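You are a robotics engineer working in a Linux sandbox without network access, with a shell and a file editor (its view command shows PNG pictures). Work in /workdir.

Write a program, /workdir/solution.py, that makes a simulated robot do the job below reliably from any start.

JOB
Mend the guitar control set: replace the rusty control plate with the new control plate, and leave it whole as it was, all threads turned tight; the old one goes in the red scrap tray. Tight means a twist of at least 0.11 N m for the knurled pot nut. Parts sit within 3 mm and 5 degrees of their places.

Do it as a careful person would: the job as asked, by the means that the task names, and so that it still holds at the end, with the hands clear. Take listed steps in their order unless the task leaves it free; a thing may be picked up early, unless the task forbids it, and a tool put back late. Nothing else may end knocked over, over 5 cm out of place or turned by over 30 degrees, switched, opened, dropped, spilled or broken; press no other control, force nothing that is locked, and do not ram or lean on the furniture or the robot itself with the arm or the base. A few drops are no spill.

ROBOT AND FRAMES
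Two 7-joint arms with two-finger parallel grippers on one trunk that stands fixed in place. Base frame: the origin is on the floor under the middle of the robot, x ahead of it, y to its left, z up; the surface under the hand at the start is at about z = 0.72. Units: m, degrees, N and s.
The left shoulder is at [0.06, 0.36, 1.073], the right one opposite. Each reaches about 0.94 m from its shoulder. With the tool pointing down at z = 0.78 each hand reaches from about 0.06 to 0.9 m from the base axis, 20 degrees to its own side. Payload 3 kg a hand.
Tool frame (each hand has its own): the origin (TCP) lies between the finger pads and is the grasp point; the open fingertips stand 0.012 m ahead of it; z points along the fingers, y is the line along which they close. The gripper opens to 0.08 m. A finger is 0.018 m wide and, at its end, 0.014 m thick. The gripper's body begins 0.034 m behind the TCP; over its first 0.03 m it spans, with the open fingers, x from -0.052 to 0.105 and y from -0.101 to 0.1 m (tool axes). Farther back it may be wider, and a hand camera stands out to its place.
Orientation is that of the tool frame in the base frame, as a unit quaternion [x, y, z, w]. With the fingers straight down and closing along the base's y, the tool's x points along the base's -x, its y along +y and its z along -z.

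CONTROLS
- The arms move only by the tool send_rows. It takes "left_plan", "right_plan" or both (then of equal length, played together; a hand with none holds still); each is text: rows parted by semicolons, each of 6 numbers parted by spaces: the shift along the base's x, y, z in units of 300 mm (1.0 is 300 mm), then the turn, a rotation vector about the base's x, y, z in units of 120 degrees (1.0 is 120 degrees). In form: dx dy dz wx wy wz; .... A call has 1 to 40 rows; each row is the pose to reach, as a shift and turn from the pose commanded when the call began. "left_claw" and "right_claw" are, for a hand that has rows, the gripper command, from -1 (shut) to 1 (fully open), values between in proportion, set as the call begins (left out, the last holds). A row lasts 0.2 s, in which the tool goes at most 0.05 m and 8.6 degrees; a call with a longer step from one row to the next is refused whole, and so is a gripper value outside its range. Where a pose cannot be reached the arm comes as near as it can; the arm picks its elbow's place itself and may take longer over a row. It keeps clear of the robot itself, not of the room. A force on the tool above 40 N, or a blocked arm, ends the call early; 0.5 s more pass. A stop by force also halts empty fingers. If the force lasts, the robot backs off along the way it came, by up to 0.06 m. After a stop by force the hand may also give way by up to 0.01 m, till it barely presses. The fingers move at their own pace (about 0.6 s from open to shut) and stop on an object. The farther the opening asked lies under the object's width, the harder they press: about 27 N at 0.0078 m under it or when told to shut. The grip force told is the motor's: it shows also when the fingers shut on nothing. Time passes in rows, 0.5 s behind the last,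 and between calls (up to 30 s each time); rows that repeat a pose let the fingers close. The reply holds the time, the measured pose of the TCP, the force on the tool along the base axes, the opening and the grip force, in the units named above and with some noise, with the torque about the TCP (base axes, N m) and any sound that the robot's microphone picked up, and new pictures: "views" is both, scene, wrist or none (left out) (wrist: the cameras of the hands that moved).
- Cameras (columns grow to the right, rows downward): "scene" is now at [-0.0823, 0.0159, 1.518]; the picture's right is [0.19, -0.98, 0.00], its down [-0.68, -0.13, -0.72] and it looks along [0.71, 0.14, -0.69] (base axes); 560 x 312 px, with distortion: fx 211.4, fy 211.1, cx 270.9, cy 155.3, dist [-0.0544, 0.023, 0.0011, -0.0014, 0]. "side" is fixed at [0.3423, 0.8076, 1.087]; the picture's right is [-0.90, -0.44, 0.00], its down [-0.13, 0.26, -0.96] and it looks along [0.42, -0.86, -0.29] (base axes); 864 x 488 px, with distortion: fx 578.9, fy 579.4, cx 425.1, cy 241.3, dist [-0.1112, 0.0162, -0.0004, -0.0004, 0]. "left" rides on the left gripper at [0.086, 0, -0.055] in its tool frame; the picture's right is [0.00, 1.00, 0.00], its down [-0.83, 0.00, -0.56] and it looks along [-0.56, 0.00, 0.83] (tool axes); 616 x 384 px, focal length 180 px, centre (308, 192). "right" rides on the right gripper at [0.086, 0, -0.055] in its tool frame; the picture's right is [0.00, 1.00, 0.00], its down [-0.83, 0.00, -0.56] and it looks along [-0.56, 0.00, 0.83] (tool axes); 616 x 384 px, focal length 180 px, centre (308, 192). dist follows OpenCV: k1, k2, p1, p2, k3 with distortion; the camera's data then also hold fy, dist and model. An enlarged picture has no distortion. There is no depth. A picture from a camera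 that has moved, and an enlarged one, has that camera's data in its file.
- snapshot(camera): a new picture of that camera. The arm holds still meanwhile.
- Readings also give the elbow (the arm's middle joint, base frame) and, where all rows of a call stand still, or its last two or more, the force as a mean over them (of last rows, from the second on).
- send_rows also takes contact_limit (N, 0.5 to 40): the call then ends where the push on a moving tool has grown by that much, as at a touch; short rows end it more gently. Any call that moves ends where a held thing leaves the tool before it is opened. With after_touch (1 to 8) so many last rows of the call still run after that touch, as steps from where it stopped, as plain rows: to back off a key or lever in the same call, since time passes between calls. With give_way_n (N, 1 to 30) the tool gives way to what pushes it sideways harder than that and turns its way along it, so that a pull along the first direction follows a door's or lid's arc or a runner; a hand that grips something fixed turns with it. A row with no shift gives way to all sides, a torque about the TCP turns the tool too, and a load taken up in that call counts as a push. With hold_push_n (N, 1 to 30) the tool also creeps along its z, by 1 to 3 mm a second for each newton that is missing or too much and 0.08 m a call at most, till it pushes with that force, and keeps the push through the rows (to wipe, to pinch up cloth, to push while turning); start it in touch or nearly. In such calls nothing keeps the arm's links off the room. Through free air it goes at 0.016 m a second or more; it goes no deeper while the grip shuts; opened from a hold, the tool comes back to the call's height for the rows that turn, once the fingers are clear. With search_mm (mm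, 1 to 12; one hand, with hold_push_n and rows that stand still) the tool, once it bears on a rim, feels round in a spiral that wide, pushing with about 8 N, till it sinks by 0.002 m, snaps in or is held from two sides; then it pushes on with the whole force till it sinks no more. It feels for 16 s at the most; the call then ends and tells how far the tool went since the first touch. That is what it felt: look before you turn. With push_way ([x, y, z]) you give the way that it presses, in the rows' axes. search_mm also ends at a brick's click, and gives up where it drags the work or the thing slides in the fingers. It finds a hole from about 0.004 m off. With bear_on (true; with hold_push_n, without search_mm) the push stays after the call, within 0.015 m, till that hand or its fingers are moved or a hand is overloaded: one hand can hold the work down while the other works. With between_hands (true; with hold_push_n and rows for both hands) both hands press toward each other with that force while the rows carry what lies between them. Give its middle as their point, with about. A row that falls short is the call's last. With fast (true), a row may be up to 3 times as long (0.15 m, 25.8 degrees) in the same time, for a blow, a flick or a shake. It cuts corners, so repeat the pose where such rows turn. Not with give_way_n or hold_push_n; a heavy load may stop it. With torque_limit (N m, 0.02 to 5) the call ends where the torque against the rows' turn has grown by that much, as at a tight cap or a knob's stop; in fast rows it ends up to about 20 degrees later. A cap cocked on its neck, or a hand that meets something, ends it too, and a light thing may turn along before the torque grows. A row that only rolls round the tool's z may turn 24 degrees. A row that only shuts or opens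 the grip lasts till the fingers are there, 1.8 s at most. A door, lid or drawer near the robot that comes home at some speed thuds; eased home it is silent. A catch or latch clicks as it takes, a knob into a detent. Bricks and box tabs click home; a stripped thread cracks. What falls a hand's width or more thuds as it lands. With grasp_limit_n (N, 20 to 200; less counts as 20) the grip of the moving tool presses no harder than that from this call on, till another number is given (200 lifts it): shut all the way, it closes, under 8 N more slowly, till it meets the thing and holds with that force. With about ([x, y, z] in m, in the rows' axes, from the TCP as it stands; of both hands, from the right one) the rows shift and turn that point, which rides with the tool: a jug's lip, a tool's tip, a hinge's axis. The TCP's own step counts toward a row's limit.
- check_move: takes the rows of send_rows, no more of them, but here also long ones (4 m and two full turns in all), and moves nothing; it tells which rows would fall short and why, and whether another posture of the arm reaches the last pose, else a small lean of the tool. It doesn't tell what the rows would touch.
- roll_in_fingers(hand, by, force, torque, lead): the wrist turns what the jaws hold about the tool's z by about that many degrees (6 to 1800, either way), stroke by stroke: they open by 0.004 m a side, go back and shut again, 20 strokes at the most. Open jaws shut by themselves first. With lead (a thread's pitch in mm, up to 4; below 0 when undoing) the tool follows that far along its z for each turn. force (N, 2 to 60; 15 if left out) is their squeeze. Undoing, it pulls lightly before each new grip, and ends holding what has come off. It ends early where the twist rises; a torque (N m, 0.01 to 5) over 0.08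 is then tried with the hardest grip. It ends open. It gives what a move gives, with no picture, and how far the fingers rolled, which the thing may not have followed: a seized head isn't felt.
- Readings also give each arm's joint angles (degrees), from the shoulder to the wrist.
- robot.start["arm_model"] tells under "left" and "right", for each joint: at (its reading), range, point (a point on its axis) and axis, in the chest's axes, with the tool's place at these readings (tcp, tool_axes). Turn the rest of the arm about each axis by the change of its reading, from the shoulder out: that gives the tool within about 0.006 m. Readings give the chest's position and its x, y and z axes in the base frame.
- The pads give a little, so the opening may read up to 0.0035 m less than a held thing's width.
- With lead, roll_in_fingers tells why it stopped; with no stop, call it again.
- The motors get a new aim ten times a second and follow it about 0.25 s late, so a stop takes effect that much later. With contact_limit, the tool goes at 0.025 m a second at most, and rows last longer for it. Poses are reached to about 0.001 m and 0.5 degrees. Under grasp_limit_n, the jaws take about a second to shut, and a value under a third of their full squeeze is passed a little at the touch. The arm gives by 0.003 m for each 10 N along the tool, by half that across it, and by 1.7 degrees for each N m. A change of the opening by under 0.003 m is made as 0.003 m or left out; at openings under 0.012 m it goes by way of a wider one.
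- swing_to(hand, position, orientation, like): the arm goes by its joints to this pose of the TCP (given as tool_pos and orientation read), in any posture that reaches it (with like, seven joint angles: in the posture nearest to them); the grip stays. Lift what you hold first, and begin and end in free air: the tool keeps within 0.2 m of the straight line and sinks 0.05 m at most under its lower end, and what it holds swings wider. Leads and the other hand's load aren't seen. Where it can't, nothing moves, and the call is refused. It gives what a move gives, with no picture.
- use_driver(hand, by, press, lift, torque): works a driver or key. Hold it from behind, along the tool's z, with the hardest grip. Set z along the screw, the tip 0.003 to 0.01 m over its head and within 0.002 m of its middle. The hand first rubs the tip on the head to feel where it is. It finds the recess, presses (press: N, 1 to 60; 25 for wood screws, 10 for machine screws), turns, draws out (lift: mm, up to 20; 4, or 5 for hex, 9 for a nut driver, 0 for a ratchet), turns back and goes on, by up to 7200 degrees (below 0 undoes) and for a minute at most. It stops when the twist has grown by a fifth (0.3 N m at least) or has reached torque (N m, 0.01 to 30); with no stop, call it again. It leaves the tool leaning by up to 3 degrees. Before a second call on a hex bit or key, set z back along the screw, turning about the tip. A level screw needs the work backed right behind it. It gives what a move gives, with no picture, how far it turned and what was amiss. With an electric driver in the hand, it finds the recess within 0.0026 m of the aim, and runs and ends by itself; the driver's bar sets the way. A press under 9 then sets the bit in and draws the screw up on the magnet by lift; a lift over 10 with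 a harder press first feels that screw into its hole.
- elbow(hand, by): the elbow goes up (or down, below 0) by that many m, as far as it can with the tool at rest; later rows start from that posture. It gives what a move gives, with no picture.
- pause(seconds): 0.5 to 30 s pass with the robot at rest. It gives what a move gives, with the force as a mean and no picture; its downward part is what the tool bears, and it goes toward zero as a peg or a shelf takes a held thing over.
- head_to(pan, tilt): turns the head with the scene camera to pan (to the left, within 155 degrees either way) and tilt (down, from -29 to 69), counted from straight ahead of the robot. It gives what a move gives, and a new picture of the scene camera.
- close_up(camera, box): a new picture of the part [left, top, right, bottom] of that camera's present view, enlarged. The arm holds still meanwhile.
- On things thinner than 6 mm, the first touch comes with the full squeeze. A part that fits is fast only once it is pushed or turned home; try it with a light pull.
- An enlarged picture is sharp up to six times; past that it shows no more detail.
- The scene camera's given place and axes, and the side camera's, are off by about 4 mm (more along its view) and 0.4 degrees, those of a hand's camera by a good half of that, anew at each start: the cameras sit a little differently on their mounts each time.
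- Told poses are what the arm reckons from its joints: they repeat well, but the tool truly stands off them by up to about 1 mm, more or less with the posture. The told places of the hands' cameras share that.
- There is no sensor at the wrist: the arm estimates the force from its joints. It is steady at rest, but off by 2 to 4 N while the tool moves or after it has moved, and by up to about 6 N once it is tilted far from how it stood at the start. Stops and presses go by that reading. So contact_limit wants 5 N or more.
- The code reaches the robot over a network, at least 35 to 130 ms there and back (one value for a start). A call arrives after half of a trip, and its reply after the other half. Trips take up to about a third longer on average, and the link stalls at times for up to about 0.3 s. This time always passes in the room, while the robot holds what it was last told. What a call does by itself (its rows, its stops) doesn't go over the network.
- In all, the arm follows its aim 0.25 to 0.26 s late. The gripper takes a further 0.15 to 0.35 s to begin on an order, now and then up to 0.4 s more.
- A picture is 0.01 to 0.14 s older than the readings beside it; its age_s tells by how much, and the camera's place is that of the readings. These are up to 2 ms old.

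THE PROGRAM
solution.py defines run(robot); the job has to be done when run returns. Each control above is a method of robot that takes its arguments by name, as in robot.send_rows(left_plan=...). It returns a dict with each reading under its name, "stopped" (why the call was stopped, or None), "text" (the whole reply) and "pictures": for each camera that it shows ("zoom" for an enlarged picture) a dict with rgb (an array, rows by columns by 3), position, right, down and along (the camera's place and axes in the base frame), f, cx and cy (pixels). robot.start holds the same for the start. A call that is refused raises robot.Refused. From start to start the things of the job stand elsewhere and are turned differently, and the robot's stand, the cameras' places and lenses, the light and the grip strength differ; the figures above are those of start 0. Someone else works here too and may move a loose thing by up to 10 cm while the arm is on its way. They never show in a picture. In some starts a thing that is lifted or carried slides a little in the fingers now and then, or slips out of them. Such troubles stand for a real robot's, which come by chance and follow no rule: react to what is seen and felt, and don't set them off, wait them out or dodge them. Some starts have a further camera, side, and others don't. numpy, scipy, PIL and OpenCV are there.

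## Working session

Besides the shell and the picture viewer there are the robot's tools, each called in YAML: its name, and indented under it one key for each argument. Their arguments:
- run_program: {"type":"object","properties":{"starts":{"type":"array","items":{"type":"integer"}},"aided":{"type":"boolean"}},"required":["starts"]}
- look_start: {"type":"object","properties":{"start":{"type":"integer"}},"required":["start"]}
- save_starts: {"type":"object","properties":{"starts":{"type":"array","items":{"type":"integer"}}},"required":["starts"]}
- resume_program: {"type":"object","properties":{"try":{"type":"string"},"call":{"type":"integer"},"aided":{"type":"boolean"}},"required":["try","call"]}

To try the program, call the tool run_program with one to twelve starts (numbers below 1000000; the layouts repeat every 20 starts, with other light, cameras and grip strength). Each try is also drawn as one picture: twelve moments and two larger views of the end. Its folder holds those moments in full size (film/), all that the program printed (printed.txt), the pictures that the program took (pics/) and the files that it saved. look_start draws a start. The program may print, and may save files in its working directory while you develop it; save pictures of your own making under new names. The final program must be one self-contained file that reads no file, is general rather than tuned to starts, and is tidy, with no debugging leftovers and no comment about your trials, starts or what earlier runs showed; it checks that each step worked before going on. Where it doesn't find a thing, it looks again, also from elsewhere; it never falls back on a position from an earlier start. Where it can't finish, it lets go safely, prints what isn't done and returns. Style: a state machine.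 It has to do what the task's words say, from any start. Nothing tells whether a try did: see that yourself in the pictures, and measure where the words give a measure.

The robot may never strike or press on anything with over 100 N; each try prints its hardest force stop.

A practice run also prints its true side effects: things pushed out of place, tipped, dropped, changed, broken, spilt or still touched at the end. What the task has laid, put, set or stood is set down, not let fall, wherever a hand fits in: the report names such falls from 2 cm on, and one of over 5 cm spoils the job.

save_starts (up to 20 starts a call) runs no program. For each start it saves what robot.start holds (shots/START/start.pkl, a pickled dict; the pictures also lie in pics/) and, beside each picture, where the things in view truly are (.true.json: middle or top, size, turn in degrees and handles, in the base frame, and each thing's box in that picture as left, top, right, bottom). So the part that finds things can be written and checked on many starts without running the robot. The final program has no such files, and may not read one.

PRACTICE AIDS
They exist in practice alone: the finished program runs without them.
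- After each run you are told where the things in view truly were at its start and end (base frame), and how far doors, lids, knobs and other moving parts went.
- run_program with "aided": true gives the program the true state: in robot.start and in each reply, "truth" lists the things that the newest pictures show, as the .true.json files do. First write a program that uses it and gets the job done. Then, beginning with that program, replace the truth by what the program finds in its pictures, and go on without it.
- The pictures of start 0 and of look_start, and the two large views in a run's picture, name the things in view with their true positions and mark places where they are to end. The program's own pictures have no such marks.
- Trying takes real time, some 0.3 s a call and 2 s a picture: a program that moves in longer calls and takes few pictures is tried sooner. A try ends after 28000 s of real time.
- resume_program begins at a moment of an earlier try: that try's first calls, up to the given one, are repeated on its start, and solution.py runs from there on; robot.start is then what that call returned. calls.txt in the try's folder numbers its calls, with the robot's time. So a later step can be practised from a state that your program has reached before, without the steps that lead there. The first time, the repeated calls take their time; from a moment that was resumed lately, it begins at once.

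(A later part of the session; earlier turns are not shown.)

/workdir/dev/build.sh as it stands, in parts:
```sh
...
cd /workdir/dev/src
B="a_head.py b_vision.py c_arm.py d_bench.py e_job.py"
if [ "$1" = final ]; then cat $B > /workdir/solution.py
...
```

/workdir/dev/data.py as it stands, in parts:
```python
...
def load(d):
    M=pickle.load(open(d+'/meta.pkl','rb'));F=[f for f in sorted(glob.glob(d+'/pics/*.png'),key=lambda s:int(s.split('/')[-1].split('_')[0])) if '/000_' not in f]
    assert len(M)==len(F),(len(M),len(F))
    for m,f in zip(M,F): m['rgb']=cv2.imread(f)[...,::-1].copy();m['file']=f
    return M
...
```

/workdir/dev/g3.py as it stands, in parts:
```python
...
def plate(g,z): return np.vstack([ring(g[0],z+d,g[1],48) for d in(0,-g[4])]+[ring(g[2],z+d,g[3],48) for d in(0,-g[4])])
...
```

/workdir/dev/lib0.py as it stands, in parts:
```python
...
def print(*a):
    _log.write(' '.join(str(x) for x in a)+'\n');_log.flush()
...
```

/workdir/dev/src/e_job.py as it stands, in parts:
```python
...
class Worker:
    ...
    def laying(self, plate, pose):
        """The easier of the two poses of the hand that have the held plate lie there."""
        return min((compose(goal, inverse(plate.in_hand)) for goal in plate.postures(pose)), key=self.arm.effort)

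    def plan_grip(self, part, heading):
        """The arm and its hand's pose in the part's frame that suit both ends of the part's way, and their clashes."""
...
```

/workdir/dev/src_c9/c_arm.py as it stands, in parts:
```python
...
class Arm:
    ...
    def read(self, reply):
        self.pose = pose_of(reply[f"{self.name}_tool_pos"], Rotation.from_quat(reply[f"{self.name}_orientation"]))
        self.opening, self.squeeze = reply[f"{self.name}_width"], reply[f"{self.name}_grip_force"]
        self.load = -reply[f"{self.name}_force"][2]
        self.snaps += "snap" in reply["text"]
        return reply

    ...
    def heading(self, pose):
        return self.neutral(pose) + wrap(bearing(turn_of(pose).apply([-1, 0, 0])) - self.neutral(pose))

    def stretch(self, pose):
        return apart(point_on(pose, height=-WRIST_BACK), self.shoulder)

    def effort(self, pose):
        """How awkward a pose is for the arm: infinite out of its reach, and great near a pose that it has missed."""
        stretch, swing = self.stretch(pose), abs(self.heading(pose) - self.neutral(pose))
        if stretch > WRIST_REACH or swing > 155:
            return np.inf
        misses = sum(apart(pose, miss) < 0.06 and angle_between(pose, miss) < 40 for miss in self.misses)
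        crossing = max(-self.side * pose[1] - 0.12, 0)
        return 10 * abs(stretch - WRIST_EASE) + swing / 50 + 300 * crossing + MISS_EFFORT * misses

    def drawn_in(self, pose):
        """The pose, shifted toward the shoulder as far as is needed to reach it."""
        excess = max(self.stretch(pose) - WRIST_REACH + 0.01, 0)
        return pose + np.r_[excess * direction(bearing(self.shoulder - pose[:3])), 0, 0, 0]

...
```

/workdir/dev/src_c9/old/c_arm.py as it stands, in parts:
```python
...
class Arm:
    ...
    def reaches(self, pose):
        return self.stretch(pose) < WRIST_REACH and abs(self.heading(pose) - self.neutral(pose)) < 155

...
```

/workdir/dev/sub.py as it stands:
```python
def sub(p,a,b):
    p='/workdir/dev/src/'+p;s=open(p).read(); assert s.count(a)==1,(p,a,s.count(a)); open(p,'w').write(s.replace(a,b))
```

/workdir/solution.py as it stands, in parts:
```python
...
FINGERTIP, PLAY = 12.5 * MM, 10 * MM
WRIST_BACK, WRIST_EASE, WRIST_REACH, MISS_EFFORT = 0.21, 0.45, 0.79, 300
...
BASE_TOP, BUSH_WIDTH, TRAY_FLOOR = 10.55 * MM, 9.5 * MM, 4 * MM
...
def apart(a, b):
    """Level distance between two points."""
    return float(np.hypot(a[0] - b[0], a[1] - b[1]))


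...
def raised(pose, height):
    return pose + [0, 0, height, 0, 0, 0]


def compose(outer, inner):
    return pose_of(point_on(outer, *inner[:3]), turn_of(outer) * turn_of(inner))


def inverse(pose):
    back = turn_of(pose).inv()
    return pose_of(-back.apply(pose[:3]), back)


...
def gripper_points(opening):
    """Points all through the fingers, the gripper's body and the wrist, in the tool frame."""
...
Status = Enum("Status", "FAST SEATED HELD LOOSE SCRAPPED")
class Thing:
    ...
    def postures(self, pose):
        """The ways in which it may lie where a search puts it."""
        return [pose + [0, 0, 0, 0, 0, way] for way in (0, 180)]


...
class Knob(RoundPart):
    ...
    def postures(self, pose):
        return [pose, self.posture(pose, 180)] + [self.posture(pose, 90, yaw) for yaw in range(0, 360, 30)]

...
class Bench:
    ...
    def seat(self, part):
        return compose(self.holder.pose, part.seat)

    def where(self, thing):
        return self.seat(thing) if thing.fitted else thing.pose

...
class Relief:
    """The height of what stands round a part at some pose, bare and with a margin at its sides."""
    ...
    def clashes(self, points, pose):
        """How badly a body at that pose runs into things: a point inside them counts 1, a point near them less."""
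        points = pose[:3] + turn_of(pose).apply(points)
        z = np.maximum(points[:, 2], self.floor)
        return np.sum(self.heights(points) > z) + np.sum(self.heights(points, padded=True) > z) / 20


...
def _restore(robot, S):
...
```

```bash
cd /workdir/dev; cat src/d_bench.py
```

```text
# ---------------------------------------------------------------- the things

State = Enum("State", "SURVEY FIND PULL_KNOB UNDO_NUT PICK_UP PARK DRAG_PLATE SCRAP_PLATE CHECK_TRAY FIT_PLATE "
                      "START_NUT TIGHTEN_NUT FIT_KNOB PRESS_KNOB INSPECT RECOVER GIVE_UP END")
Status = Enum("Status", "FAST SEATED HELD LOOSE SCRAPPED")


class Thing:
    """Something on the bench. Its pose is that of the middle of its underside.

    The pictures have to confirm least_share of its edges where it is expected, and sure_share where it is sought.
    """
    zoom, least_share, sure_share = 1.5, 0.35, 0.45
    spread = search_spread = (4 * MM, 4 * MM, 0, 0, 0, 3)
    levels = (BOARD_Z, TABLE_Z)
    fitted = False

    def __init__(self, name, look):
        self.name, self.look = name, look
        self.pose, self.lost = None, False

    @property
    def bulk(self):
        """The shape that the hand has to keep clear of."""
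        return self.shape

    def postures(self, pose):
        """The ways in which it may lie where a search puts it."""
        return [pose + [0, 0, 0, 0, 0, way] for way in (0, 180)]


class Tray(Thing):
    shape, bulk, zoom = TRAY, TRAY_WALLS, 1.4


class Holder(Thing):
    zoom, least_share, sure_share = 2, 0.55, 0.62

    def __init__(self, knobs, nuts, plates):
        super().__init__("holder", HOLDER_LOOK)
        self.pots, self.plates = list(zip(knobs, nuts)), plates

    @property
    def shape(self):
        shape = []
        for knob, nut in self.pots:
            shape += placed(KNOB, knob.seat) if knob.fitted else shifted(SHAFT, knob.seat[0])
            shape += placed(NUT, nut.seat) if nut.fitted else shifted(BUSH, nut.seat[0])
        for plate in self.plates:
            shape += placed(PLATE, plate.seat) if plate.fitted else []
        return shape + STAND

    @property
    def bulk(self):
        return self.shape + LEVER

    @property
    def facing(self):
        """The heading square to the holder that looks away from the robot."""
        return wrap(self.pose[5] + 90, 180)

    def depth(self, places):
        """How far places lie behind the holder."""
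        return (places[..., :2] - self.pose[:2]) @ direction(self.facing)[:2]

    def workspace(self, places):
        """Whether places lie between the robot and the far edge of the holder's board."""
        return (places[..., 0] > NEAREST_X) & (self.depth(places) < FREE_BEHIND)


class Part(Thing):
    """A thing that has a seat on the holder.

    One that is askew is to be put down and taken anew. Its foiled grips have failed where it now lies.
    """
    levels = (BOARD_Z, TABLE_Z, BOARD_Z + TRAY_FLOOR, BOARD_Z + BASE_TOP, BOARD_Z + NUT_SEAT)
    zoom, least_share, sure_share = 2.5, 0.52, 0.62
    lean_limit, lean_range = 3, (-20, 38)
    bores, slides = (0,), [(drop, 0) for drop in (0, 3, 6, 9, 12, -3, -6)]
    grip_spread = (0.5 * MM, 0.5 * MM, 3 * MM, 0, 0, 0)

    def __init__(self, name, look, seat, status=Status.FAST):
        super().__init__(name, look)
        self.seat, self.status = level_pose(seat), status
        self.in_hand, self.askew, self.foiled = None, False, []

    @property
    def fitted(self):
        return self.status in (Status.FAST, Status.SEATED)

    @property
    def lean(self):
        """The lean of the hand that keeps the held part upright."""
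        up = turn_of(self.in_hand).apply(UP)
        return float(np.degrees(np.arctan2(up[0], -up[2])))

    @property
    def righting_lean(self):
        """The lean that brings the held part as near upright as the hand can; none if it is quite overturned."""
        return float(np.clip(self.lean, *self.lean_range)) if abs(self.lean) < 160 else 0.0

    def fills(self, opening):
        """Whether fingers that are shut to this opening can be holding the part."""
        return abs(opening - self.width) < max(2.5 * MM, self.width / 8)

    def at_rest(self, z):
        """The pose in which it comes to rest on that level after it was let go."""
        return level_pose(np.r_[self.pose[:2], z], self.pose[5])

    def grips(self, pose, heading):
        """Poses of the hand that take the part at that pose, each with its drawback."""
        return [(abs(turn) / 10 + 2 * abs(lean) + 4 * abs(shift),
                 hand_pose(pose[:3] + self.handle + shift * MM * direction(heading + turn), heading + turn, lean))
                for turn in range(-165, 181, 15) for lean in (0, -10, -20, 10, 20, 30) for shift in (0, -5, 5)]


class RoundPart(Part):
    """A part that has to go on with its top up. An overturned one is laid on its side and then stood up.

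    Let go at a tilt between its two tipping angles, it comes to lie on its side.
    """
    search_spread = spread = (4 * MM, 4 * MM, 0, 0, 0, 15)

    def posture(self, place, roll, yaw=0.0):
        """The pose in which it rests on a place, rolled by 0, 90 or 180 degrees."""
        middle = place[:3] + (self.diameter if roll == 90 else self.height) / 2 * UP
        return compose(np.r_[middle, roll, 0, yaw], level_pose(-self.height / 2 * UP))

    def at_rest(self, z):
        roll = 90 * np.searchsorted(self.tipping, tilt(self.pose))
        place = np.r_[point_on(self.pose, height=self.height / 2)[:2], z]
        return self.posture(place, roll, top_bearing(self.pose) + 90) if roll else super().at_rest(z)

    def grips(self, pose, heading):
        (back, ahead), top = self.lean_range, top_bearing(pose)
        if tilt(pose) < 45:
            return super().grips(pose, heading)
        if tilt(pose) > 135:
            return [(abs(turn) / 3, self.slant_grip(pose, heading + turn, ahead, 5)) for turn in range(-165, 181, 15)]
        return [(abs(wrap(way - heading)) / 10 + abs(lean - best) + 4 * abs(shift),
                 self.slant_grip(pose, way, lean, shift))
                for way, best in ((top, ahead), (top + 180, back)) for lean in (back, -5, 25, ahead)
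                for shift in (0, -5, 5)]


class Knob(RoundPart):
    shape, width, handle, perches = KNOB, 18.5 * MM, 14 * MM * UP, (0.5 * MM,)
    diameter, height, tipping = 19.4 * MM, 19.8 * MM, (45, 170)
    take_off, put_on, fasten = State.PULL_KNOB, State.FIT_KNOB, State.PRESS_KNOB

    def postures(self, pose):
        return [pose, self.posture(pose, 180)] + [self.posture(pose, 90, yaw) for yaw in range(0, 360, 30)]

    def slant_grip(self, pose, heading, lean, shift):
        along = 8 * MM + 1.6 * shift * MM * (tilt(pose) < 135)
        return hand_pose(point_on(pose, height=along) + 6 * MM * UP, heading, lean)


class Nut(RoundPart):
    shape, width, handle, perches = NUT, 14.4 * MM, 13.2 * MM * UP, (THREAD_TOP - NUT_SEAT, 7 * MM)
    diameter, height, tipping, lean_range = width, 6 * MM, (68, 112), (-30, 50)
    take_off, put_on, fasten = State.UNDO_NUT, State.START_NUT, State.TIGHTEN_NUT

    def postures(self, pose):
        return [pose] + [self.posture(pose, 90, yaw) for yaw in range(0, 180, 30)]

    def slant_grip(self, pose, heading, lean, shift):
        hand = hand_pose(point_on(pose, height=self.height / 2), heading, lean)
        return compose(hand, level_pose([(1.5 + shift) * MM, 0, -11.3 * MM]))


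class Plate(Part):
    shape, width, handle, perches = PLATE, 32.9 * MM, np.array([POTS[1], 0, 7.6 * MM]), (0, 4 * MM, 9 * MM)
    zoom, lean_limit = 1.5, 25
    bores, slides = POTS, [(drop, pitch) for drop in (0, 3) for pitch in (0, -7, 7)]
    search_spread, grip_spread = (4 * MM, 4 * MM, 4 * MM, 3, 3, 3), (3 * MM, 3 * MM, 3 * MM, 2, 3, 3)
    take_off, put_on = State.PICK_UP, State.FIT_PLATE

    @property
    def rolled(self):
        return abs(self.pose[3]) > 9

    def grips(self, pose, heading):
        unrolled = pose * [1, 1, 1, 0, 1, 1]
        return [(abs(lean) + 2 * abs(shift), compose(unrolled, hand_pose(self.handle + [shift * MM, 0, 0], way, lean)))
                for way in (0, 180) for lean in range(-16, 17, 2) for shift in (0, -14, 14, -28, 28)]

    def touches(self):
        """Poses of the hand that have the shut fingertips on the plate's face, each with its drawback."""
        spots = [(abs(along) / 2 + 2 * abs(across), point_on(self.pose, along * MM, across * MM, 2 * MM))
                 for along in (0, -25, 25, 50) for across in (0, -8, 8)]
        return [(drawback + abs(lean), hand_pose(spot + FINGERTIP * UP, self.pose[5] + way, lean))
                for drawback, spot in spots for way in range(0, 360, 45) for lean in (0, -15, 15, 30)]


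class Bench:
    """What is known of the things, the board that they stand on and the rack on which the new plate lay."""

    def __init__(self):
        pots = list(zip(("outer", "middle"), POTS))
        self.knobs = [Knob(f"{name} knob", KNOB_LOOK, [along, 0, KNOB_SEAT]) for name, along in pots]
        self.nuts = [Nut(f"{name} nut", NUT_LOOK, [along, 0, NUT_SEAT]) for name, along in pots]
        self.old = Plate("rusty plate", RUSTY_LOOK, [0, 0, PLATE_SEAT])
        self.new = Plate("new plate", NEW_LOOK, [0, 0, PLATE_SEAT], Status.LOOSE)
        self.holder = Holder(self.knobs, self.nuts, [self.old, self.new])
        self.tray = Tray("scrap tray", TRAY_LOOK)
        self.parts = self.knobs + self.nuts + [self.old, self.new]
        self.things = [self.holder, self.tray] + self.parts
        self.board = self.rack = None

    @property
    def held(self):
        return next((part for part in self.parts if part.status is Status.HELD), None)

    def seat(self, part):
        return compose(self.holder.pose, part.seat)

    def where(self, thing):
        return self.seat(thing) if thing.fitted else thing.pose

    def goals(self, part):
        """The poses at which the part may end."""
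        if part is self.old:
            return [compose(self.tray.pose, level_pose(TRAY_FLOOR * UP, way)) for way in (0, 180)]
        return [self.seat(part) + [0, 0, 0, 0, 0, way] for way in ((0,) if part is self.new else (0, 120, 240))]

    def others(self, thing):
        """The other things that stand in known places."""
        return [other for other in self.things
                if other not in (thing, self.held) and not other.lost and self.where(other) is not None]

    def lies_on_holder(self, part):
        if part.status is not Status.LOOSE:
            return False
        return all(abs(compose(inverse(self.holder.pose), part.pose)[:2]) < (0.11, 0.05))

    def in_tray(self, plate):
        """Whether all of a plate lies within the tray's walls."""
        place = compose(inverse(self.tray.pose), plate.pose)
        return place[2] < 12 * MM and np.all(abs(placed(PLATE, place)[-1][1][:, :2]) < (0.1, 0.05))

    def undone(self):
        return ([] if self.old.status is Status.SCRAPPED else [self.old]) + [
            part for part in [self.new] + self.nuts + self.knobs if part.status is not Status.FAST]


class Relief:
    """The height of what stands round a part at some pose, bare and with a margin at its sides."""

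    def __init__(self, bench, part, pose):
        self.corner = pose[:2] - 0.32
        self.floor = placed(part.shape, pose)[-1][1][:, 2].min() + 2.5 * MM
        self.bare = np.full((640, 640), TABLE_Z, np.float32)
        bodies = placed(BOARD + UNSURVEYED, bench.board) + placed(RIBS, bench.rack)
        bodies += [body for other in bench.others(part) for body in placed(other.bulk, bench.where(other))]
        for _, vertices in sorted(bodies, key=lambda body: body[1][:, 2].max()):
            outline = cv2.convexHull(((vertices[:, :2] - self.corner) / MM).round().astype(np.int32))
            cv2.fillConvexPoly(self.bare, outline, float(vertices[:, 2].max()))
        self.padded = cv2.dilate(self.bare, cv2.getStructuringElement(cv2.MORPH_ELLIPSE, (9, 9)))

    def heights(self, points, padded=False):
        index = np.clip(((points[..., :2] - self.corner) / MM).round().astype(int), 0, len(self.bare) - 1)
        return (self.padded if padded else self.bare)[index[..., 1], index[..., 0]]

    def clashes(self, points, pose):
        """How badly a body at that pose runs into things: a point inside them counts 1, a point near them less."""
        points = pose[:3] + turn_of(pose).apply(points)
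        z = np.maximum(points[:, 2], self.floor)
        return np.sum(self.heights(points) > z) + np.sum(self.heights(points, padded=True) > z) / 20
```

```bash
cd /workdir/dev; sed -n 262,335p src/e_job.py; ls /workdir; ls /workdir/* -d | tail -5
```

```text
    def set_down(self, part, goal, levels):
        """Lowers the held part till it, or a fingertip, touches one of these levels; lets go and looks at it."""
        arm = self.arm
        arm.travel(raised(goal, 0.04))
        arm.settle(raised(goal, arm.pose[2] - goal[2]))
        if not (arm.lift(-26 * MM, 5 * MM, contact_limit=9) or arm.feel(32 * MM)) or not arm.gripping:
            raise Setback(f"the {part.name} met nothing to rest on")
        self.release(part, Status.LOOSE)
        arm.rise_to(arm.pose[2] + 0.04)
        self.sight(part, poses=[part.at_rest(z) for z in levels])

    def gauge(self, part):
        """Measures how the held part sits in the fingers, in which it may have slid; returns its pose."""
        expected = compose(self.arm.pose, part.in_hand)
        view = self.arm.look(expected, part.zoom)
        slid = [compose(raised(expected, -drop * MM), [0, 0, 0, 0, pitch, 0]) for drop, pitch in part.slides]
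        pose, share = best_fit([view], part.shape, slid, part.grip_spread)
        if share < part.least_share:
            raise Setback(f"the {part.name} is not seen in the fingers")
        part.in_hand = compose(inverse(view.hand), pose)
        return pose

    def gap_under(self, part, pose):
        """How far the part, at that pose, is above its seat at the pots."""
        return max(point_on(pose, along)[2] for along in part.bores) - self.bench.seat(part)[2]

    def grip_knob(self, knob):
        """Shuts the fingers on a knob that is on its shaft."""
        self.arm.rest(knob.width + PLAY)
        self.arm.descend(self.over_pot(knob, knob.handle[2]))
        self.clasp(knob)

    def straddle(self, nut):
        """Lowers the open fingers round a nut on its pot; returns the place at which they just clear the plate."""
        arm = self.arm
        arm.rest(nut.width + PLAY)
        floor = self.over_pot(nut, FINGERTIP)
        arm.descend(raised(floor, 4 * MM))
        if not arm.feel(12 * MM):
            raise Setback("the fingers did not meet the plate")
        place = np.r_[floor[:2], arm.pose[2] + 0.8 * MM]
        arm.lift(1.5 * MM)
        return place

    def nut_gap(self, nut):
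        """Measures how far a nut on its pot is above the plate."""
        self.over_pot(nut, FINGERTIP)
        seat = self.bench.seat(nut)
        view = self.view(seat, nut.zoom)
        view.block_out(shifted(SHAFT, nut.seat[0]), self.holder.pose)
        guesses = [raised(seat, height * MM) for height in (0, 2, 4, 6)]
        return best_fit([view], nut.shape, guesses, (0, 0, 1 * MM, 0, 0, 0))[0][2] - seat[2]

    def stroke(self, nut, place, angle):
        """Swings the open fingers back, shuts them on the nut and turns it, following its thread."""
        arm = self.arm
        heading = arm.neutral(place) - np.sign(angle) * STROKE / 2
        arm.roll(heading - arm.heading(arm.pose))
        arm.settle(hand_pose(place + max(-angle * LEAD, 0) * UP, heading), 0.8 * MM)
        self.clasp(nut, NUT_SQUEEZE)
        arm.roll(angle, angle * LEAD)


# ---------------------------------------------------------------- the state machine

class Mender(Worker):
    """Each state is the method of its name. It works on the subject, and next_state() then chooses what follows."""
    MOST_ATTEMPTS, MOST_VISITS = 6, 24
    OFF_THE_HOLDER = (State.FIND, State.PICK_UP, State.PARK, State.DRAG_PLATE, State.SCRAP_PLATE, State.CHECK_TRAY)

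    def __init__(self, robot):
        super().__init__(robot)
        self.subject, self.trouble = None, None
dev
pics
runs
shots
solution.py
start0
/workdir/pics
/workdir/runs
/workdir/shots
/workdir/solution.py
/workdir/start0
```

```bash
cd /workdir/dev; cat show.sh; cat src/z_hooks.py; cat mkres.py; cat src/xr.py
```

```text
#!/bin/bash
# show.sh run from to
awk -v a=$2 -v b=$3 '$1>=a && $1<=b' /workdir/runs/$1/log.txt | sed -E 's/ +/ /g; s/\[ /[/g; s/.?"?stopped in row ([0-9]+).*/STOP\1/; s/contact_limit/cl/; s/ tl=0\.[0-9]//' | grep -v "TRUE \(harness\|repair\|blue\|red tape\)" | cut -c1-${4:-170}


# ---------------------------------------------------------------- DEV HOOKS
import pickle as _pk, traceback as _tb, time as _time
np.set_printoptions(precision=1, suppress=True, linewidth=200)
_log = open('log.txt', 'w'); _META = []; _FITS = []; _T = {'t': 0, 'n': 0, 'truth': {}}
def _L(*a):
    _log.write(f"{_T['n']:4d} {_T['t']:6.1f} " + ' '.join(str(x) for x in a) + '\n'); _log.flush()
def _P(p): return str(np.r_[np.array(p[:3]) * 1000, p[3:]])
_read = Arm.read
def _read2(self, r):
    _read(self, r); _T['t'] = r['t']; _T['r'] = r; _T['arm'] = self; return r
Arm.read = _read2
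class _Robot:
    def __init__(s, r): s._r = r; s.start = r.start; s.Refused = r.Refused
    def __getattr__(s, k):
        f = getattr(s._r, k)
        def g(**a):
            _T['n'] += 1; r = f(**a)
            if r.get('pictures'):
                _META.append(dict(n=_T['n'], t=_T['t'], truth=r.get('truth'), cam=a.get('camera')))
                cur = {}
                for t in r.get('truth') or []:
                    if 'centre' in t: cur.setdefault(t['name'], []).append((t['centre'], t.get('yaw'), t.get('tilt')))
                for n, v in cur.items():
                    for e in v:
                        if e not in _T['truth'].setdefault(n, []): _L('      TRUE', n, *e)
                    _T['truth'][n] = (_T['truth'][n] + v)[-6:] if len(v) == 1 and 'kn' in n else v
            return r
        return g
_play = Arm.play
def _play2(self, rows, opening=None, **k):
    s = _play(self, rows, opening, **k); r = _T['r']; h = self.name
    extra = [l[:170] for l in r['text'].split('\n') if not l.startswith(('t:', 'left_', 'right_', 'chest', 'head', 'right j', 'left j', 'stops so far'))]
    tl = np.degrees(np.arccos(np.clip(-turn_of(self.pose).apply([0, 0, 1])[2], -1, 1)))
    _L('   ', h[0], len(rows), _P(np.array(rows[-1])), '' if opening is None else f'o={opening*1000:.0f}', k or '', '->', self.pose[:3] * 1000,
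       f'h={self.heading(self.pose):.1f} tl={tl:.1f} w={self.opening*1000:.1f} g={r[h+"_grip_force"]} F={r[h+"_force"]} Mz={r[h+"_moment"][2]}', extra or '')
    return s
Arm.play = _play2
_vinit = View.__init__
def _vinit2(self, picture, hand, opening, mount):
    _vinit(self, picture, hand, opening, mount)
    self.n = _T['n']
    if _META and _META[-1]['n'] == self.n:
        _META[-1].update(hand=hand.copy(), opening=opening, mount=mount.copy(), f=picture['f'], cx=picture['cx'], cy=picture['cy'], told=picture['position'])
View.__init__ = _vinit2
_fit, _best = fit, best_fit
def _note(views, shape, pose, spread, p, q, extra=''):
    name = next((n for n in ('KNOB', 'NUT', 'PLATE', 'TRAY') if globals()[n] is shape), 'HOLDER'); b = _T['job'].bench
    _L('  fit', name, [v.n for v in views], f'q={q:.2f}', _P(p), 'd', _P(p - pose), extra)
    _FITS.append(dict(name=name, views=[v.n for v in views], start=np.array(pose), pose=p.copy(), q=q, spread=spread, state=_T.get('state'), fitted=[x.fitted for x in b.parts],
                      held=b.held and (b.held.name, b.held.in_hand.copy())))
def fit(views, shape, pose, spread, *a, **k):
    p, q = _fit(views, shape, pose, spread, *a, **k)
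    if len(a) > 1: _note(views, shape, pose, spread, p, q, _P(a[1]))
    return p, q
def best_fit(views, shape, guesses, spread):
    p, q = _best(views, shape, guesses, spread); _note(views, shape, guesses[0], spread, p, q); return p, q
_cand = candidates
def candidates(views, look, *a, **k):
    c = _cand(views, look, *a, **k); _L('  cand', [v.n for v in views], [f'{m:.2f} {_P(p[[0,1,2,5]])}' for p, m in c]); return c
def _wrapm(name):
    f = getattr(Mender, name)
    def g(self, *a, **k):
        _T['job'] = self
        if name in _STATES: _T['state'] = name; _snap(self, name); _save()
        _L('==' if name in _STATES else ' -', name, *[getattr(x, 'name', '') for x in a])
        try: return f(self, *a, **k)
        except Exception as e:
            if name in _STATES: _L('!! SETBACK', name, e); 'was stopped on its way' in str(e) and _T['arm'].opening < .001 or _print('!', _T['n'], name, str(e)[:60])
            raise
    setattr(Mender, name, g)
_SNAP = {}
def _snap(job, name):
    _SNAP[_T['n']] = dict(state=name, things=[{k: (v.name if k == 'status' else v.tolist() if hasattr(v, 'tolist') else v) for k, v in vars(t).items() if k in ('pose', 'lost', 'status', 'in_hand', 'askew')} for t in job.bench.things],
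        arms=[(a.mount.tolist(), a.calibrated) for a in job.arms], fix=[None if p is None else p.tolist() for p in (job.bench.board, job.bench.rack)], arm=job.arm and job.arm.name)
def _restore(robot, S):
    job = Mender(robot); _T['job'] = job
    for t, d in zip(job.bench.things, S['things']):
        for k, v in d.items(): setattr(t, k, Status[v] if k == 'status' else np.array(v) if isinstance(v, list) else v)
    for a, (m, c) in zip(job.arms, S['arms']):
        a.mount, a.calibrated = np.array(m), c
        if a.name == S['arm']: job.arm = a
    job.survey = lambda _: None; job.bench.board, job.bench.rack = [np.array(p) for p in S['fix']]
    return job
def _save(): _pk.dump(dict(meta=_META, fits=_FITS, snap=_SNAP), open('meta.pkl', 'wb'))
_STATES = [s.name.lower() for s in State if s is not State.END]
for _n in _STATES + ['calibrate', 'search', 'free_spot']: _wrapm(_n)
_print = print; _run = run
def run(robot):
    t0 = _time.process_time()
    try: _run(_Robot(robot))
    except Exception:
        _L(_tb.format_exc()); _print(_tb.format_exc()[-300:])
    _save(); _print('calls', _T['n'], 't', _T['t'], 'cpu', round(_time.process_time() - t0))
import pickle,sys
S=pickle.load(open(f'/workdir/runs/{sys.argv[1]}/meta.pkl','rb'))['snap']
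n=int(sys.argv[2]); print(S[n]['state'])
open('/workdir/dev/src/xr.py','w').write(f"\ndef _run(robot):\n    _restore(robot, {S[n]!r}).work()\n")

def _run(robot):
    _restore(robot, {'state': 'find', 'things': [{'pose': [0.7344286161379698, 0.01940141457212609, 0.729, 0.0, 0.0, -90.39989677963887], 'lost': False}, {'pose': [0.7413114111612276, -0.1805000335200778, 0.729, 0.0, 0.0, -0.1331994187443585], 'lost': False}, {'pose': [0.6131103433551476, -0.02191324081421143, 0.72, 0.0, 0.0, -92.46813440177336], 'lost': False, 'status': 'LOOSE', 'in_hand': [-0.0001528547922086121, -4.596755869934813e-05, 0.013699140550937572, -179.54120035448366, 0.22830383744430266, -90.061738317008], 'askew': False}, {'pose': [0.7173007855665466, 0.020730709781235545, 0.811899835228374, -0.00045624446638572975, 0.11458963853756848, -90.40012641601453], 'lost': True, 'status': 'LOOSE', 'in_hand': [-0.0005596754458904174, -9.53068797512717e-05, 0.014597879252502666, -179.77082003354747, -0.0009120296675963432, -89.94387869015785], 'askew': False}, {'pose': None, 'lost': False, 'status': 'FAST', 'in_hand': None, 'askew': False}, {'pose': None, 'lost': False, 'status': 'FAST', 'in_hand': None, 'askew': False}, {'pose': None, 'lost': False, 'status': 'FAST', 'in_hand': None, 'askew': False}, {'pose': [0.6955070719251201, 0.21473583056617146, 0.7370279021415179, 0.6528075991930542, 0.0005623117406949041, -90.17050568247991], 'lost': False, 'status': 'LOOSE', 'in_hand': None, 'askew': False}], 'arms': [([0.0, 0.0, 0.0, 0.0, 0.0, 0.0], False), ([-0.00011285867981809057, -0.0011741719220866483, -0.001069365633951087, -0.2188219170653621, -0.1936147808890337, 0.0698196681508584], True)], 'fix': [[0.7347034751451852, 0.019575707775786787, 0.729, 0.0, 0.0, -0.3059882633603621], [0.6955070719251201, 0.21473583056617146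, 0.7370279021415179, 0.6528075991930542, 0.0005623117406949041, -90.17050568247991]], 'arm': 'right'}).work()
```

```bash
cd /workdir/runs; ls | tail -15; grep -n "==\|!!" 057*140*/log.txt 2>/dev/null | head -5; ls 057* | head -30
```

```text
054_start125
055_start133
056_start126
057_start125
057_start136
057_start137
057_start138
057_start139
057_start140
057_start141
057_start142
057_start143
057_start144
057_start145
057_start146
1:   0    0.0 == survey 
19:  16   25.6 == find scrap tray
27:  23   40.9 == find new plate
34:  29   51.9 == pull_knob outer knob
42:  37   65.6 == park outer knob
057_start125:
calls.txt
film
film.png
log.txt
meta.pkl
pics
printed.txt
solution.py

057_start136:
calls.txt
film
film.png
log.txt
meta.pkl
pics
printed.txt
solution.py

057_start137:
calls.txt
film
film.png
log.txt
meta.pkl
pics
printed.txt
solution.py
```

```bash
cd /workdir/runs; grep "==\|!!" 057_start140/log.txt | tail -45; N=$(grep "== pick_up rusty" 057_start140/log.txt | head -1 | awk '{print $1}'); /workdir/dev/show.sh 057_start140 $N $((N+30)) 200
```

```text
   0    0.0 == survey 
  16   25.6 == find scrap tray
  23   40.9 == find new plate
  29   51.9 == pull_knob outer knob
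  37   65.6 == park outer knob
  41   71.0 !! SETBACK park the left hand was stopped on its way
  41   71.0 == recover outer knob
  43   73.0 == find outer knob
  49   79.8 == pull_knob middle knob
  58   95.5 == park middle knob
  66  111.0 == undo_nut outer nut
 127  224.0 == park outer nut
 135  239.3 == undo_nut middle nut
 201  359.7 == park middle nut
 209  374.7 == pick_up rusty plate
 218  393.2 == scrap_plate rusty plate
 218  393.2 !! SETBACK scrap_plate the scrap tray is out of the left hand's reach
 218  393.2 == recover rusty plate
 220  395.4 == scrap_plate rusty plate
 220  395.4 !! SETBACK scrap_plate the scrap tray is out of the left hand's reach
 220  395.4 == recover rusty plate
 221  396.3 == scrap_plate rusty plate
 221  396.3 !! SETBACK scrap_plate the scrap tray is out of the left hand's reach
 221  396.3 == recover rusty plate
 222  397.1 == scrap_plate rusty plate
 222  397.1 !! SETBACK scrap_plate the scrap tray is out of the left hand's reach
 222  397.1 == recover rusty plate
 223  397.9 == scrap_plate rusty plate
 223  397.9 !! SETBACK scrap_plate the scrap tray is out of the left hand's reach
 223  397.9 == recover rusty plate
 224  398.7 == scrap_plate rusty plate
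 224  398.7 !! SETBACK scrap_plate the scrap tray is out of the left hand's reach
 224  398.7 == give_up rusty plate
 224  398.7 == recover 
 225  399.6 == scrap_plate rusty plate
 225  399.6 !! SETBACK scrap_plate the scrap tray is out of the left hand's reach
 209 374.7 fit NUT [209] q=0.93 [574.5 225.1 720. 0. 0. -151.6] d [-0.1 -0. -9. 0. 0. 1.1] 
 209 374.7 == pick_up rusty plate
 210 376.3 l 1 [0. 0. 0. 0. 0. 0.] o=43 -> [574.9 224.6 771.7] h=-0.9 w=43.3 g=0.1 F=[-0.9, -0.5, 1.0] Mz=-0.02 
 211 377.9 l 5 [0. 0. 54.3 -0. -0. 0. ] -> [574.6 224.7 826.3] h=-0.9 w=43.3 g=0.1 F=[-1.7, -0.7, 0.6] Mz=0.03 
 212 381.3 l 14 [159.7 -108.5 1.3 4.8 4.6 -89.7] -> [734.4 116.2 827.4] h=-90.6 tl=6.1 w=43.3 g=0.1 F=[-1.7, -0.7, 1.0] Mz=0.14 
 213 381.3 fit HOLDER [213] q=0.91 [734.4 120.2 729. 0. 0. -90.8] d [0. 0. 0. 0. 0. -0.] 
 214 384.4 l 11 [-0. 0. -42.8 -0.1 0.2 -0.1] {'cl': 9} -> [734.2 116.5 785. ] h=-90.7 tl=6.1 w=43.3 g=0.0 F=[-1.6, 0.0, 1.0] Mz=0.12 
 215 388.0 l 15 [0. 0. -15. 0. 0. 0.] {'cl': 5} -> [734.9 116.2 769.7] h=-90.7 tl=6.1 w=43.3 g=0.0 F=[-1.4, -1.3, 1.1] Mz=0.07 
 216 389.0 l 2 [0. 0. 7.9 0. 0. 0. ] -> [734.7 116.3 778. ] h=-90.7 tl=6.1 w=43.3 g=0.0 F=[-2.0, -1.2, 0.4] Mz=-0.06 
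 217 390.8 l 1 [0. 0. 0. 0. 0. 0.] o=0 {'grasp_limit_n': 200} -> [734.8 116.3 778. ] h=-91.0 tl=6.1 w=32.7 g=42.7 F=[-1.4, -0.9, -0.1] Mz=-0.05 
 218 393.2 l 9 [0. 0. 35. 0. 0. 0.] {'cl': 20} -> [734.3 116.3 812.8] h=-91.0 tl=6.1 w=32.7 g=43.0 F=[-2.4, -1.0, -0.5] Mz=0.01 
 218 393.2 == scrap_plate rusty plate
 218 393.2 !! SETBACK scrap_plate the scrap tray is out of the left hand's reach
 218 393.2 == recover rusty plate
 219 394.0 l 1 [0. 0. 0. 0. 0. 0.] -> [734.3 116.3 812.8] h=-91.0 tl=6.1 w=32.7 g=42.9 F=[-2.4, -0.9, -0.5] Mz=0.01 
 220 395.4 l 4 [0. 0. 13.2 0. 0. 0. ] {'cl': 20} -> [734.6 116.4 826. ] h=-91.0 tl=6.1 w=32.7 g=43.2 F=[-1.5, -0.8, -1.1] Mz=-0.03 
 220 395.4 == scrap_plate rusty plate
 220 395.4 !! SETBACK scrap_plate the scrap tray is out of the left hand's reach
 220 395.4 == recover rusty plate
 221 396.3 l 1 [0. 0. 0. 0. 0. 0.] -> [734.5 116.3 825.7] h=-91.0 tl=6.1 w=32.7 g=43.1 F=[-1.6, -0.9, -1.1] Mz=-0.04 
 221 396.3 == scrap_plate rusty plate
 221 396.3 !! SETBACK scrap_plate the scrap tray is out of the left hand's reach
 221 396.3 == recover rusty plate
 222 397.1 l 1 [0. 0. 0. 0. 0. 0.] -> [734.5 116.3 825.7] h=-91.0 tl=6.1 w=32.7 g=42.8 F=[-1.6, -0.7, -1.1] Mz=-0.04 
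 222 397.1 == scrap_plate rusty plate
 222 397.1 !! SETBACK scrap_plate the scrap tray is out of the left hand's reach
 222 397.1 == recover rusty plate
 223 397.9 l 1 [0. 0. 0. 0. 0. 0.] -> [734.5 116.3 825.7] h=-91.0 tl=6.1 w=32.7 g=43.0 F=[-1.6, -0.8, -1.0] Mz=-0.03 
 223 397.9 == scrap_plate rusty plate
 223 397.9 !! SETBACK scrap_plate the scrap tray is out of the left hand's reach
 223 397.9 == recover rusty plate
 224 398.7 l 1 [0. 0. 0. 0. 0. 0.] -> [734.5 116.3 825.7] h=-91.0 tl=6.1 w=32.7 g=42.5 F=[-1.6, -0.8, -1.0] Mz=-0.03 
 224 398.7 == scrap_plate rusty plate
 224 398.7 !! SETBACK scrap_plate the scrap tray is out of the left hand's reach
 224 398.7 == give_up rusty plate
 224 398.7 == recover 
 225 399.6 l 1 [0. 0. 0. 0. 0. 0.] -> [734.5 116.3 825.7] h=-91.0 tl=6.1 w=32.7 g=42.4 F=[-1.6, -0.8, -1.1] Mz=-0.03 
 225 399.6 == scrap_plate rusty plate
 225 399.6 !! SETBACK scrap_plate the scrap tray is out of the left hand's reach
 226 402.5 l 14 [0. 0. -105.7 0. 0. 0. ] {'cl': 5} -> [734.8 115.9 777.9] h=-91.0 tl=6.2 w=32.7 g=42.9 F=[-1.6, -1.4, 2.2] Mz=0.13 STOP8
 227 403.7 l 1 [0. 0. 0. 0. 0. 0.] o=43 -> [734.7 115.9 777.8] h=-91.0 tl=6.2 w=42.8 g=0.0 F=[-1.8, -1.2, 2.5] Mz=0.13 
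 228 405.8 l 7 [0. 0. 98.2 -0. 0. 0. ] -> [734.5 116.7 875.8] h=-91.0 tl=6.2 w=42.8 g=0.0 F=[-0.9, -0.2, -1.1] Mz=-0.03 
 229 409.4 l 15 [-314.5 333.3 124.2 -4.6 -5.1 90.9] o=80 -> [420. 449.6 999.6] h=0.3 w=79.6 g=0.1 F=[-1.5, -0.2, 0.6] Mz=0.07 
 230 410.6 r 3 [0.2 0.1 1. 0. 0.1 -0.1] o=80 -> [419.8 -449.4 1000.7] h=-0.0 w=80.0 g=0.0 F=[-0.5, -0.5, 0.3] Mz=0.01 
```

```bash
cd /workdir/dev; cp -r src src_c10; cat > /tmp/ed.py <<'EOF'
from sub import sub
sub('c_arm.py', """        crossing = max(-self.side * pose[1] - 0.12, 0)
        return 10 * abs(stretch - WRIST_EASE) + swing / 50 + 300 * crossing + MISS_EFFORT * misses
""", """        crossing, strain = max(-self.side * pose[1] - 0.12, 0), max(stretch - WRIST_REACH + 0.015, 0)
        return 10 * abs(stretch - WRIST_EASE) + swing / 50 + 300 * crossing + 1000 * strain + MISS_EFFORT * misses
""")
sub('e_job.py', '''        """The easier of the two poses of the hand that have the held plate lie there."""
        return min((compose(goal, inverse(plate.in_hand)) for goal in plate.postures(pose)), key=self.arm.effort)
''', '''        """The easier of the two poses of the hand that have the held plate lie there, or as near as it reaches."""
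        arm, hands = self.arm, [compose(goal, inverse(plate.in_hand)) for goal in plate.postures(pose)]
        options = [(hand, arm.drawn_in(hand)) for hand in hands]
        return min(options, key=lambda option: arm.effort(option[1]) + 1000 * apart(*option))[1]
''')
EOF
PYTHONPATH=. python3 /tmp/ed.py; ./build.sh
cat > /tmp/plan.py <<'EOF'
import sys, glob, pickle, os, re
os.chdir('/tmp')
src=open('/workdir/solution.py').read()
exec(src)
class R:
    class Refused(Exception): pass
    start={f'{n}_{k}':v for n in('left','right') for k,v in dict(tool_pos=[.5,0,1],orientation=[0,1,0,0],width=.08,grip_force=0,force=[0,0,0]).items()}
    start['text']=''; start['t']=0
seen={}
for d in sorted(glob.glob('/workdir/runs/0[345]*_start*')):
    st=int(d.split('start')[1])%20
    if not os.path.exists(d+'/meta.pkl'): continue
    S=pickle.load(open(d+'/meta.pkl','rb')).get('snap',{})
    for n,s in S.items():
        if s['state']=='pick_up' and s['things'][6]['status']=='FAST' and s['things'][5]['status']=='LOOSE' and s['things'][4]['status']=='LOOSE' and 'fix' in s and s['things'][1]['pose'] is not None:
            seen[st]=(d,s); break
for st in sorted(seen):
    d,s=seen[st]
    job=_restore(R,s); b=job.bench
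    out=[]
    for part in (b.old,b.new):
        arm,grip,cl=job.plan_grip(part,job.holder.facing)
        hand=compose(b.where(part),grip)
        job.arm=arm; part.in_hand=inverse(grip)
        if part is b.old:
            g=raised(b.tray.pose,TRAY_FLOOR); goal=job.laying(part,g); 
        else:
            g=b.seat(part); goal=compose(g,grip)
        part.status=Status.HELD
        cl2=Relief(b,part,g).clashes(gripper_points(part.width+PLAY),goal)
        out.append(f'{arm.name[0]} lean {part.lean:4.0f} sh {grip[0]*1000-4:4.0f} h {arm.heading(hand):4.0f}>{arm.heading(goal):4.0f} st {arm.stretch(hand):.3f}>{arm.stretch(goal):.3f} cl {cl:.1f}>{cl2:.1f}')
        part.status=Status.SCRAPPED; 
        if part is b.old: part.pose=g
    print(st, (b.holder.pose[:2]*1000).round(), ' | '.join(out))
EOF
python3 /tmp/plan.py
```

```text
1643 /workdir/solution.py
0 [734. 120.] l lean   12 sh    0 h  -91>-180 st 0.733>0.771 cl 0.0>0.0 | l lean    0 sh    0 h  -90> -91 st 0.637>0.713 cl 0.0>0.0
1 [684. -80.] r lean    0 sh    0 h   89>  -0 st 0.683>0.636 cl 0.0>0.0 | r lean   -0 sh    0 h   90>  89 st 0.752>0.679 cl 0.0>0.0
2 [584. -30.] r lean   -0 sh    0 h   89>   0 st 0.617>0.544 cl 0.0>0.0 | l lean   -0 sh   -0 h  -90> -91 st 0.524>0.651 cl 0.0>0.0
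3 [735. -30.] r lean    0 sh   14 h   90>   0 st 0.744>0.676 cl 0.0>0.0 | l lean   -4 sh    0 h  -90> -90 st 0.661>0.774 cl 0.0>2.2
4 [584.  71.] r lean    0 sh    0 h   90>  -0 st 0.676>0.579 cl 0.0>0.0 | l lean   -0 sh   -0 h  -90> -90 st 0.495>0.598 cl 0.0>0.0
5 [584.  19.] r lean    0 sh   -0 h   90>   0 st 0.645>0.557 cl 0.0>0.0 | l lean   -0 sh    0 h  -90> -90 st 0.507>0.621 cl 0.0>0.0
6 [734.  19.] r lean   -0 sh    0 h   89>   0 st 0.771>0.701 cl 0.0>0.0 | l lean   -0 sh   -0 h  -90> -91 st 0.652>0.757 cl 0.0>0.0
7 [735.  70.] r lean  -12 sh   -0 h   90>  -0 st 0.776>0.678 cl 0.0>0.0 | l lean   -0 sh    0 h  -90> -90 st 0.643>0.732 cl 0.0>0.0
8 [585. -79.] r lean   -0 sh    0 h   90>  -0 st 0.594>0.534 cl 0.0>0.0 | r lean   -0 sh   -0 h   90>  90 st 0.676>0.590 cl 0.0>0.0
9 [585. -30.] r lean   -0 sh    0 h   90>   0 st 0.618>0.544 cl 0.0>0.0 | l lean   -0 sh    0 h  -90> -90 st 0.524>0.655 cl 0.0>0.0
10 [685.  20.] r lean   -0 sh    0 h   90>   0 st 0.729>0.656 cl 0.0>0.0 | l lean   -0 sh   -0 h  -90> -90 st 0.604>0.714 cl 0.0>0.0
11 [634. -31.] r lean   -0 sh   -0 h   90>   0 st 0.660>0.592 cl 0.0>0.0 | l lean   -0 sh   -0 h  -90> -90 st 0.570>0.695 cl 0.0>0.0
12 [636. -31.] r lean    0 sh    0 h   90>   0 st 0.661>0.595 cl 0.0>0.0 | l lean   -0 sh   -0 h  -90> -90 st 0.572>0.697 cl 0.0>0.0
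13 [685.  70.] r lean   -0 sh    0 h   91>   0 st 0.757>0.671 cl 0.0>0.0 | l lean   -0 sh    0 h  -90> -89 st 0.593>0.687 cl 0.0>0.0
14 [584.  20.] r lean   -0 sh    0 h   90>   0 st 0.645>0.560 cl 0.0>0.0 | l lean   -0 sh    0 h  -90> -90 st 0.507>0.622 cl 0.0>0.0
15 [734. -31.] r lean   -0 sh    0 h   89>  -0 st 0.748>0.690 cl 0.0>0.0 | l lean   -4 sh   -0 h  -90> -91 st 0.661>0.774 cl 0.0>0.0
16 [585.  19.] r lean   -0 sh    0 h   90>   0 st 0.645>0.557 cl 0.0>0.0 | l lean   -0 sh   -0 h  -90> -90 st 0.508>0.624 cl 0.0>0.0
17 [584.  19.] r lean   -0 sh    0 h   90>  -0 st 0.644>0.557 cl 0.0>0.0 | l lean   -0 sh   -0 h  -90> -90 st 0.508>0.626 cl 0.0>0.0
18 [635. -30.] r lean    0 sh    0 h   89>   0 st 0.661>0.592 cl 0.0>0.0 | l lean   -0 sh   -0 h  -90> -91 st 0.571>0.693 cl 0.0>0.0
19 [684. -29.] r lean    0 sh    0 h   90>   0 st 0.705>0.641 cl 0.0>0.0 | l lean   -0 sh    0 h  -90> -90 st 0.618>0.736 cl 0.0>0.0
```

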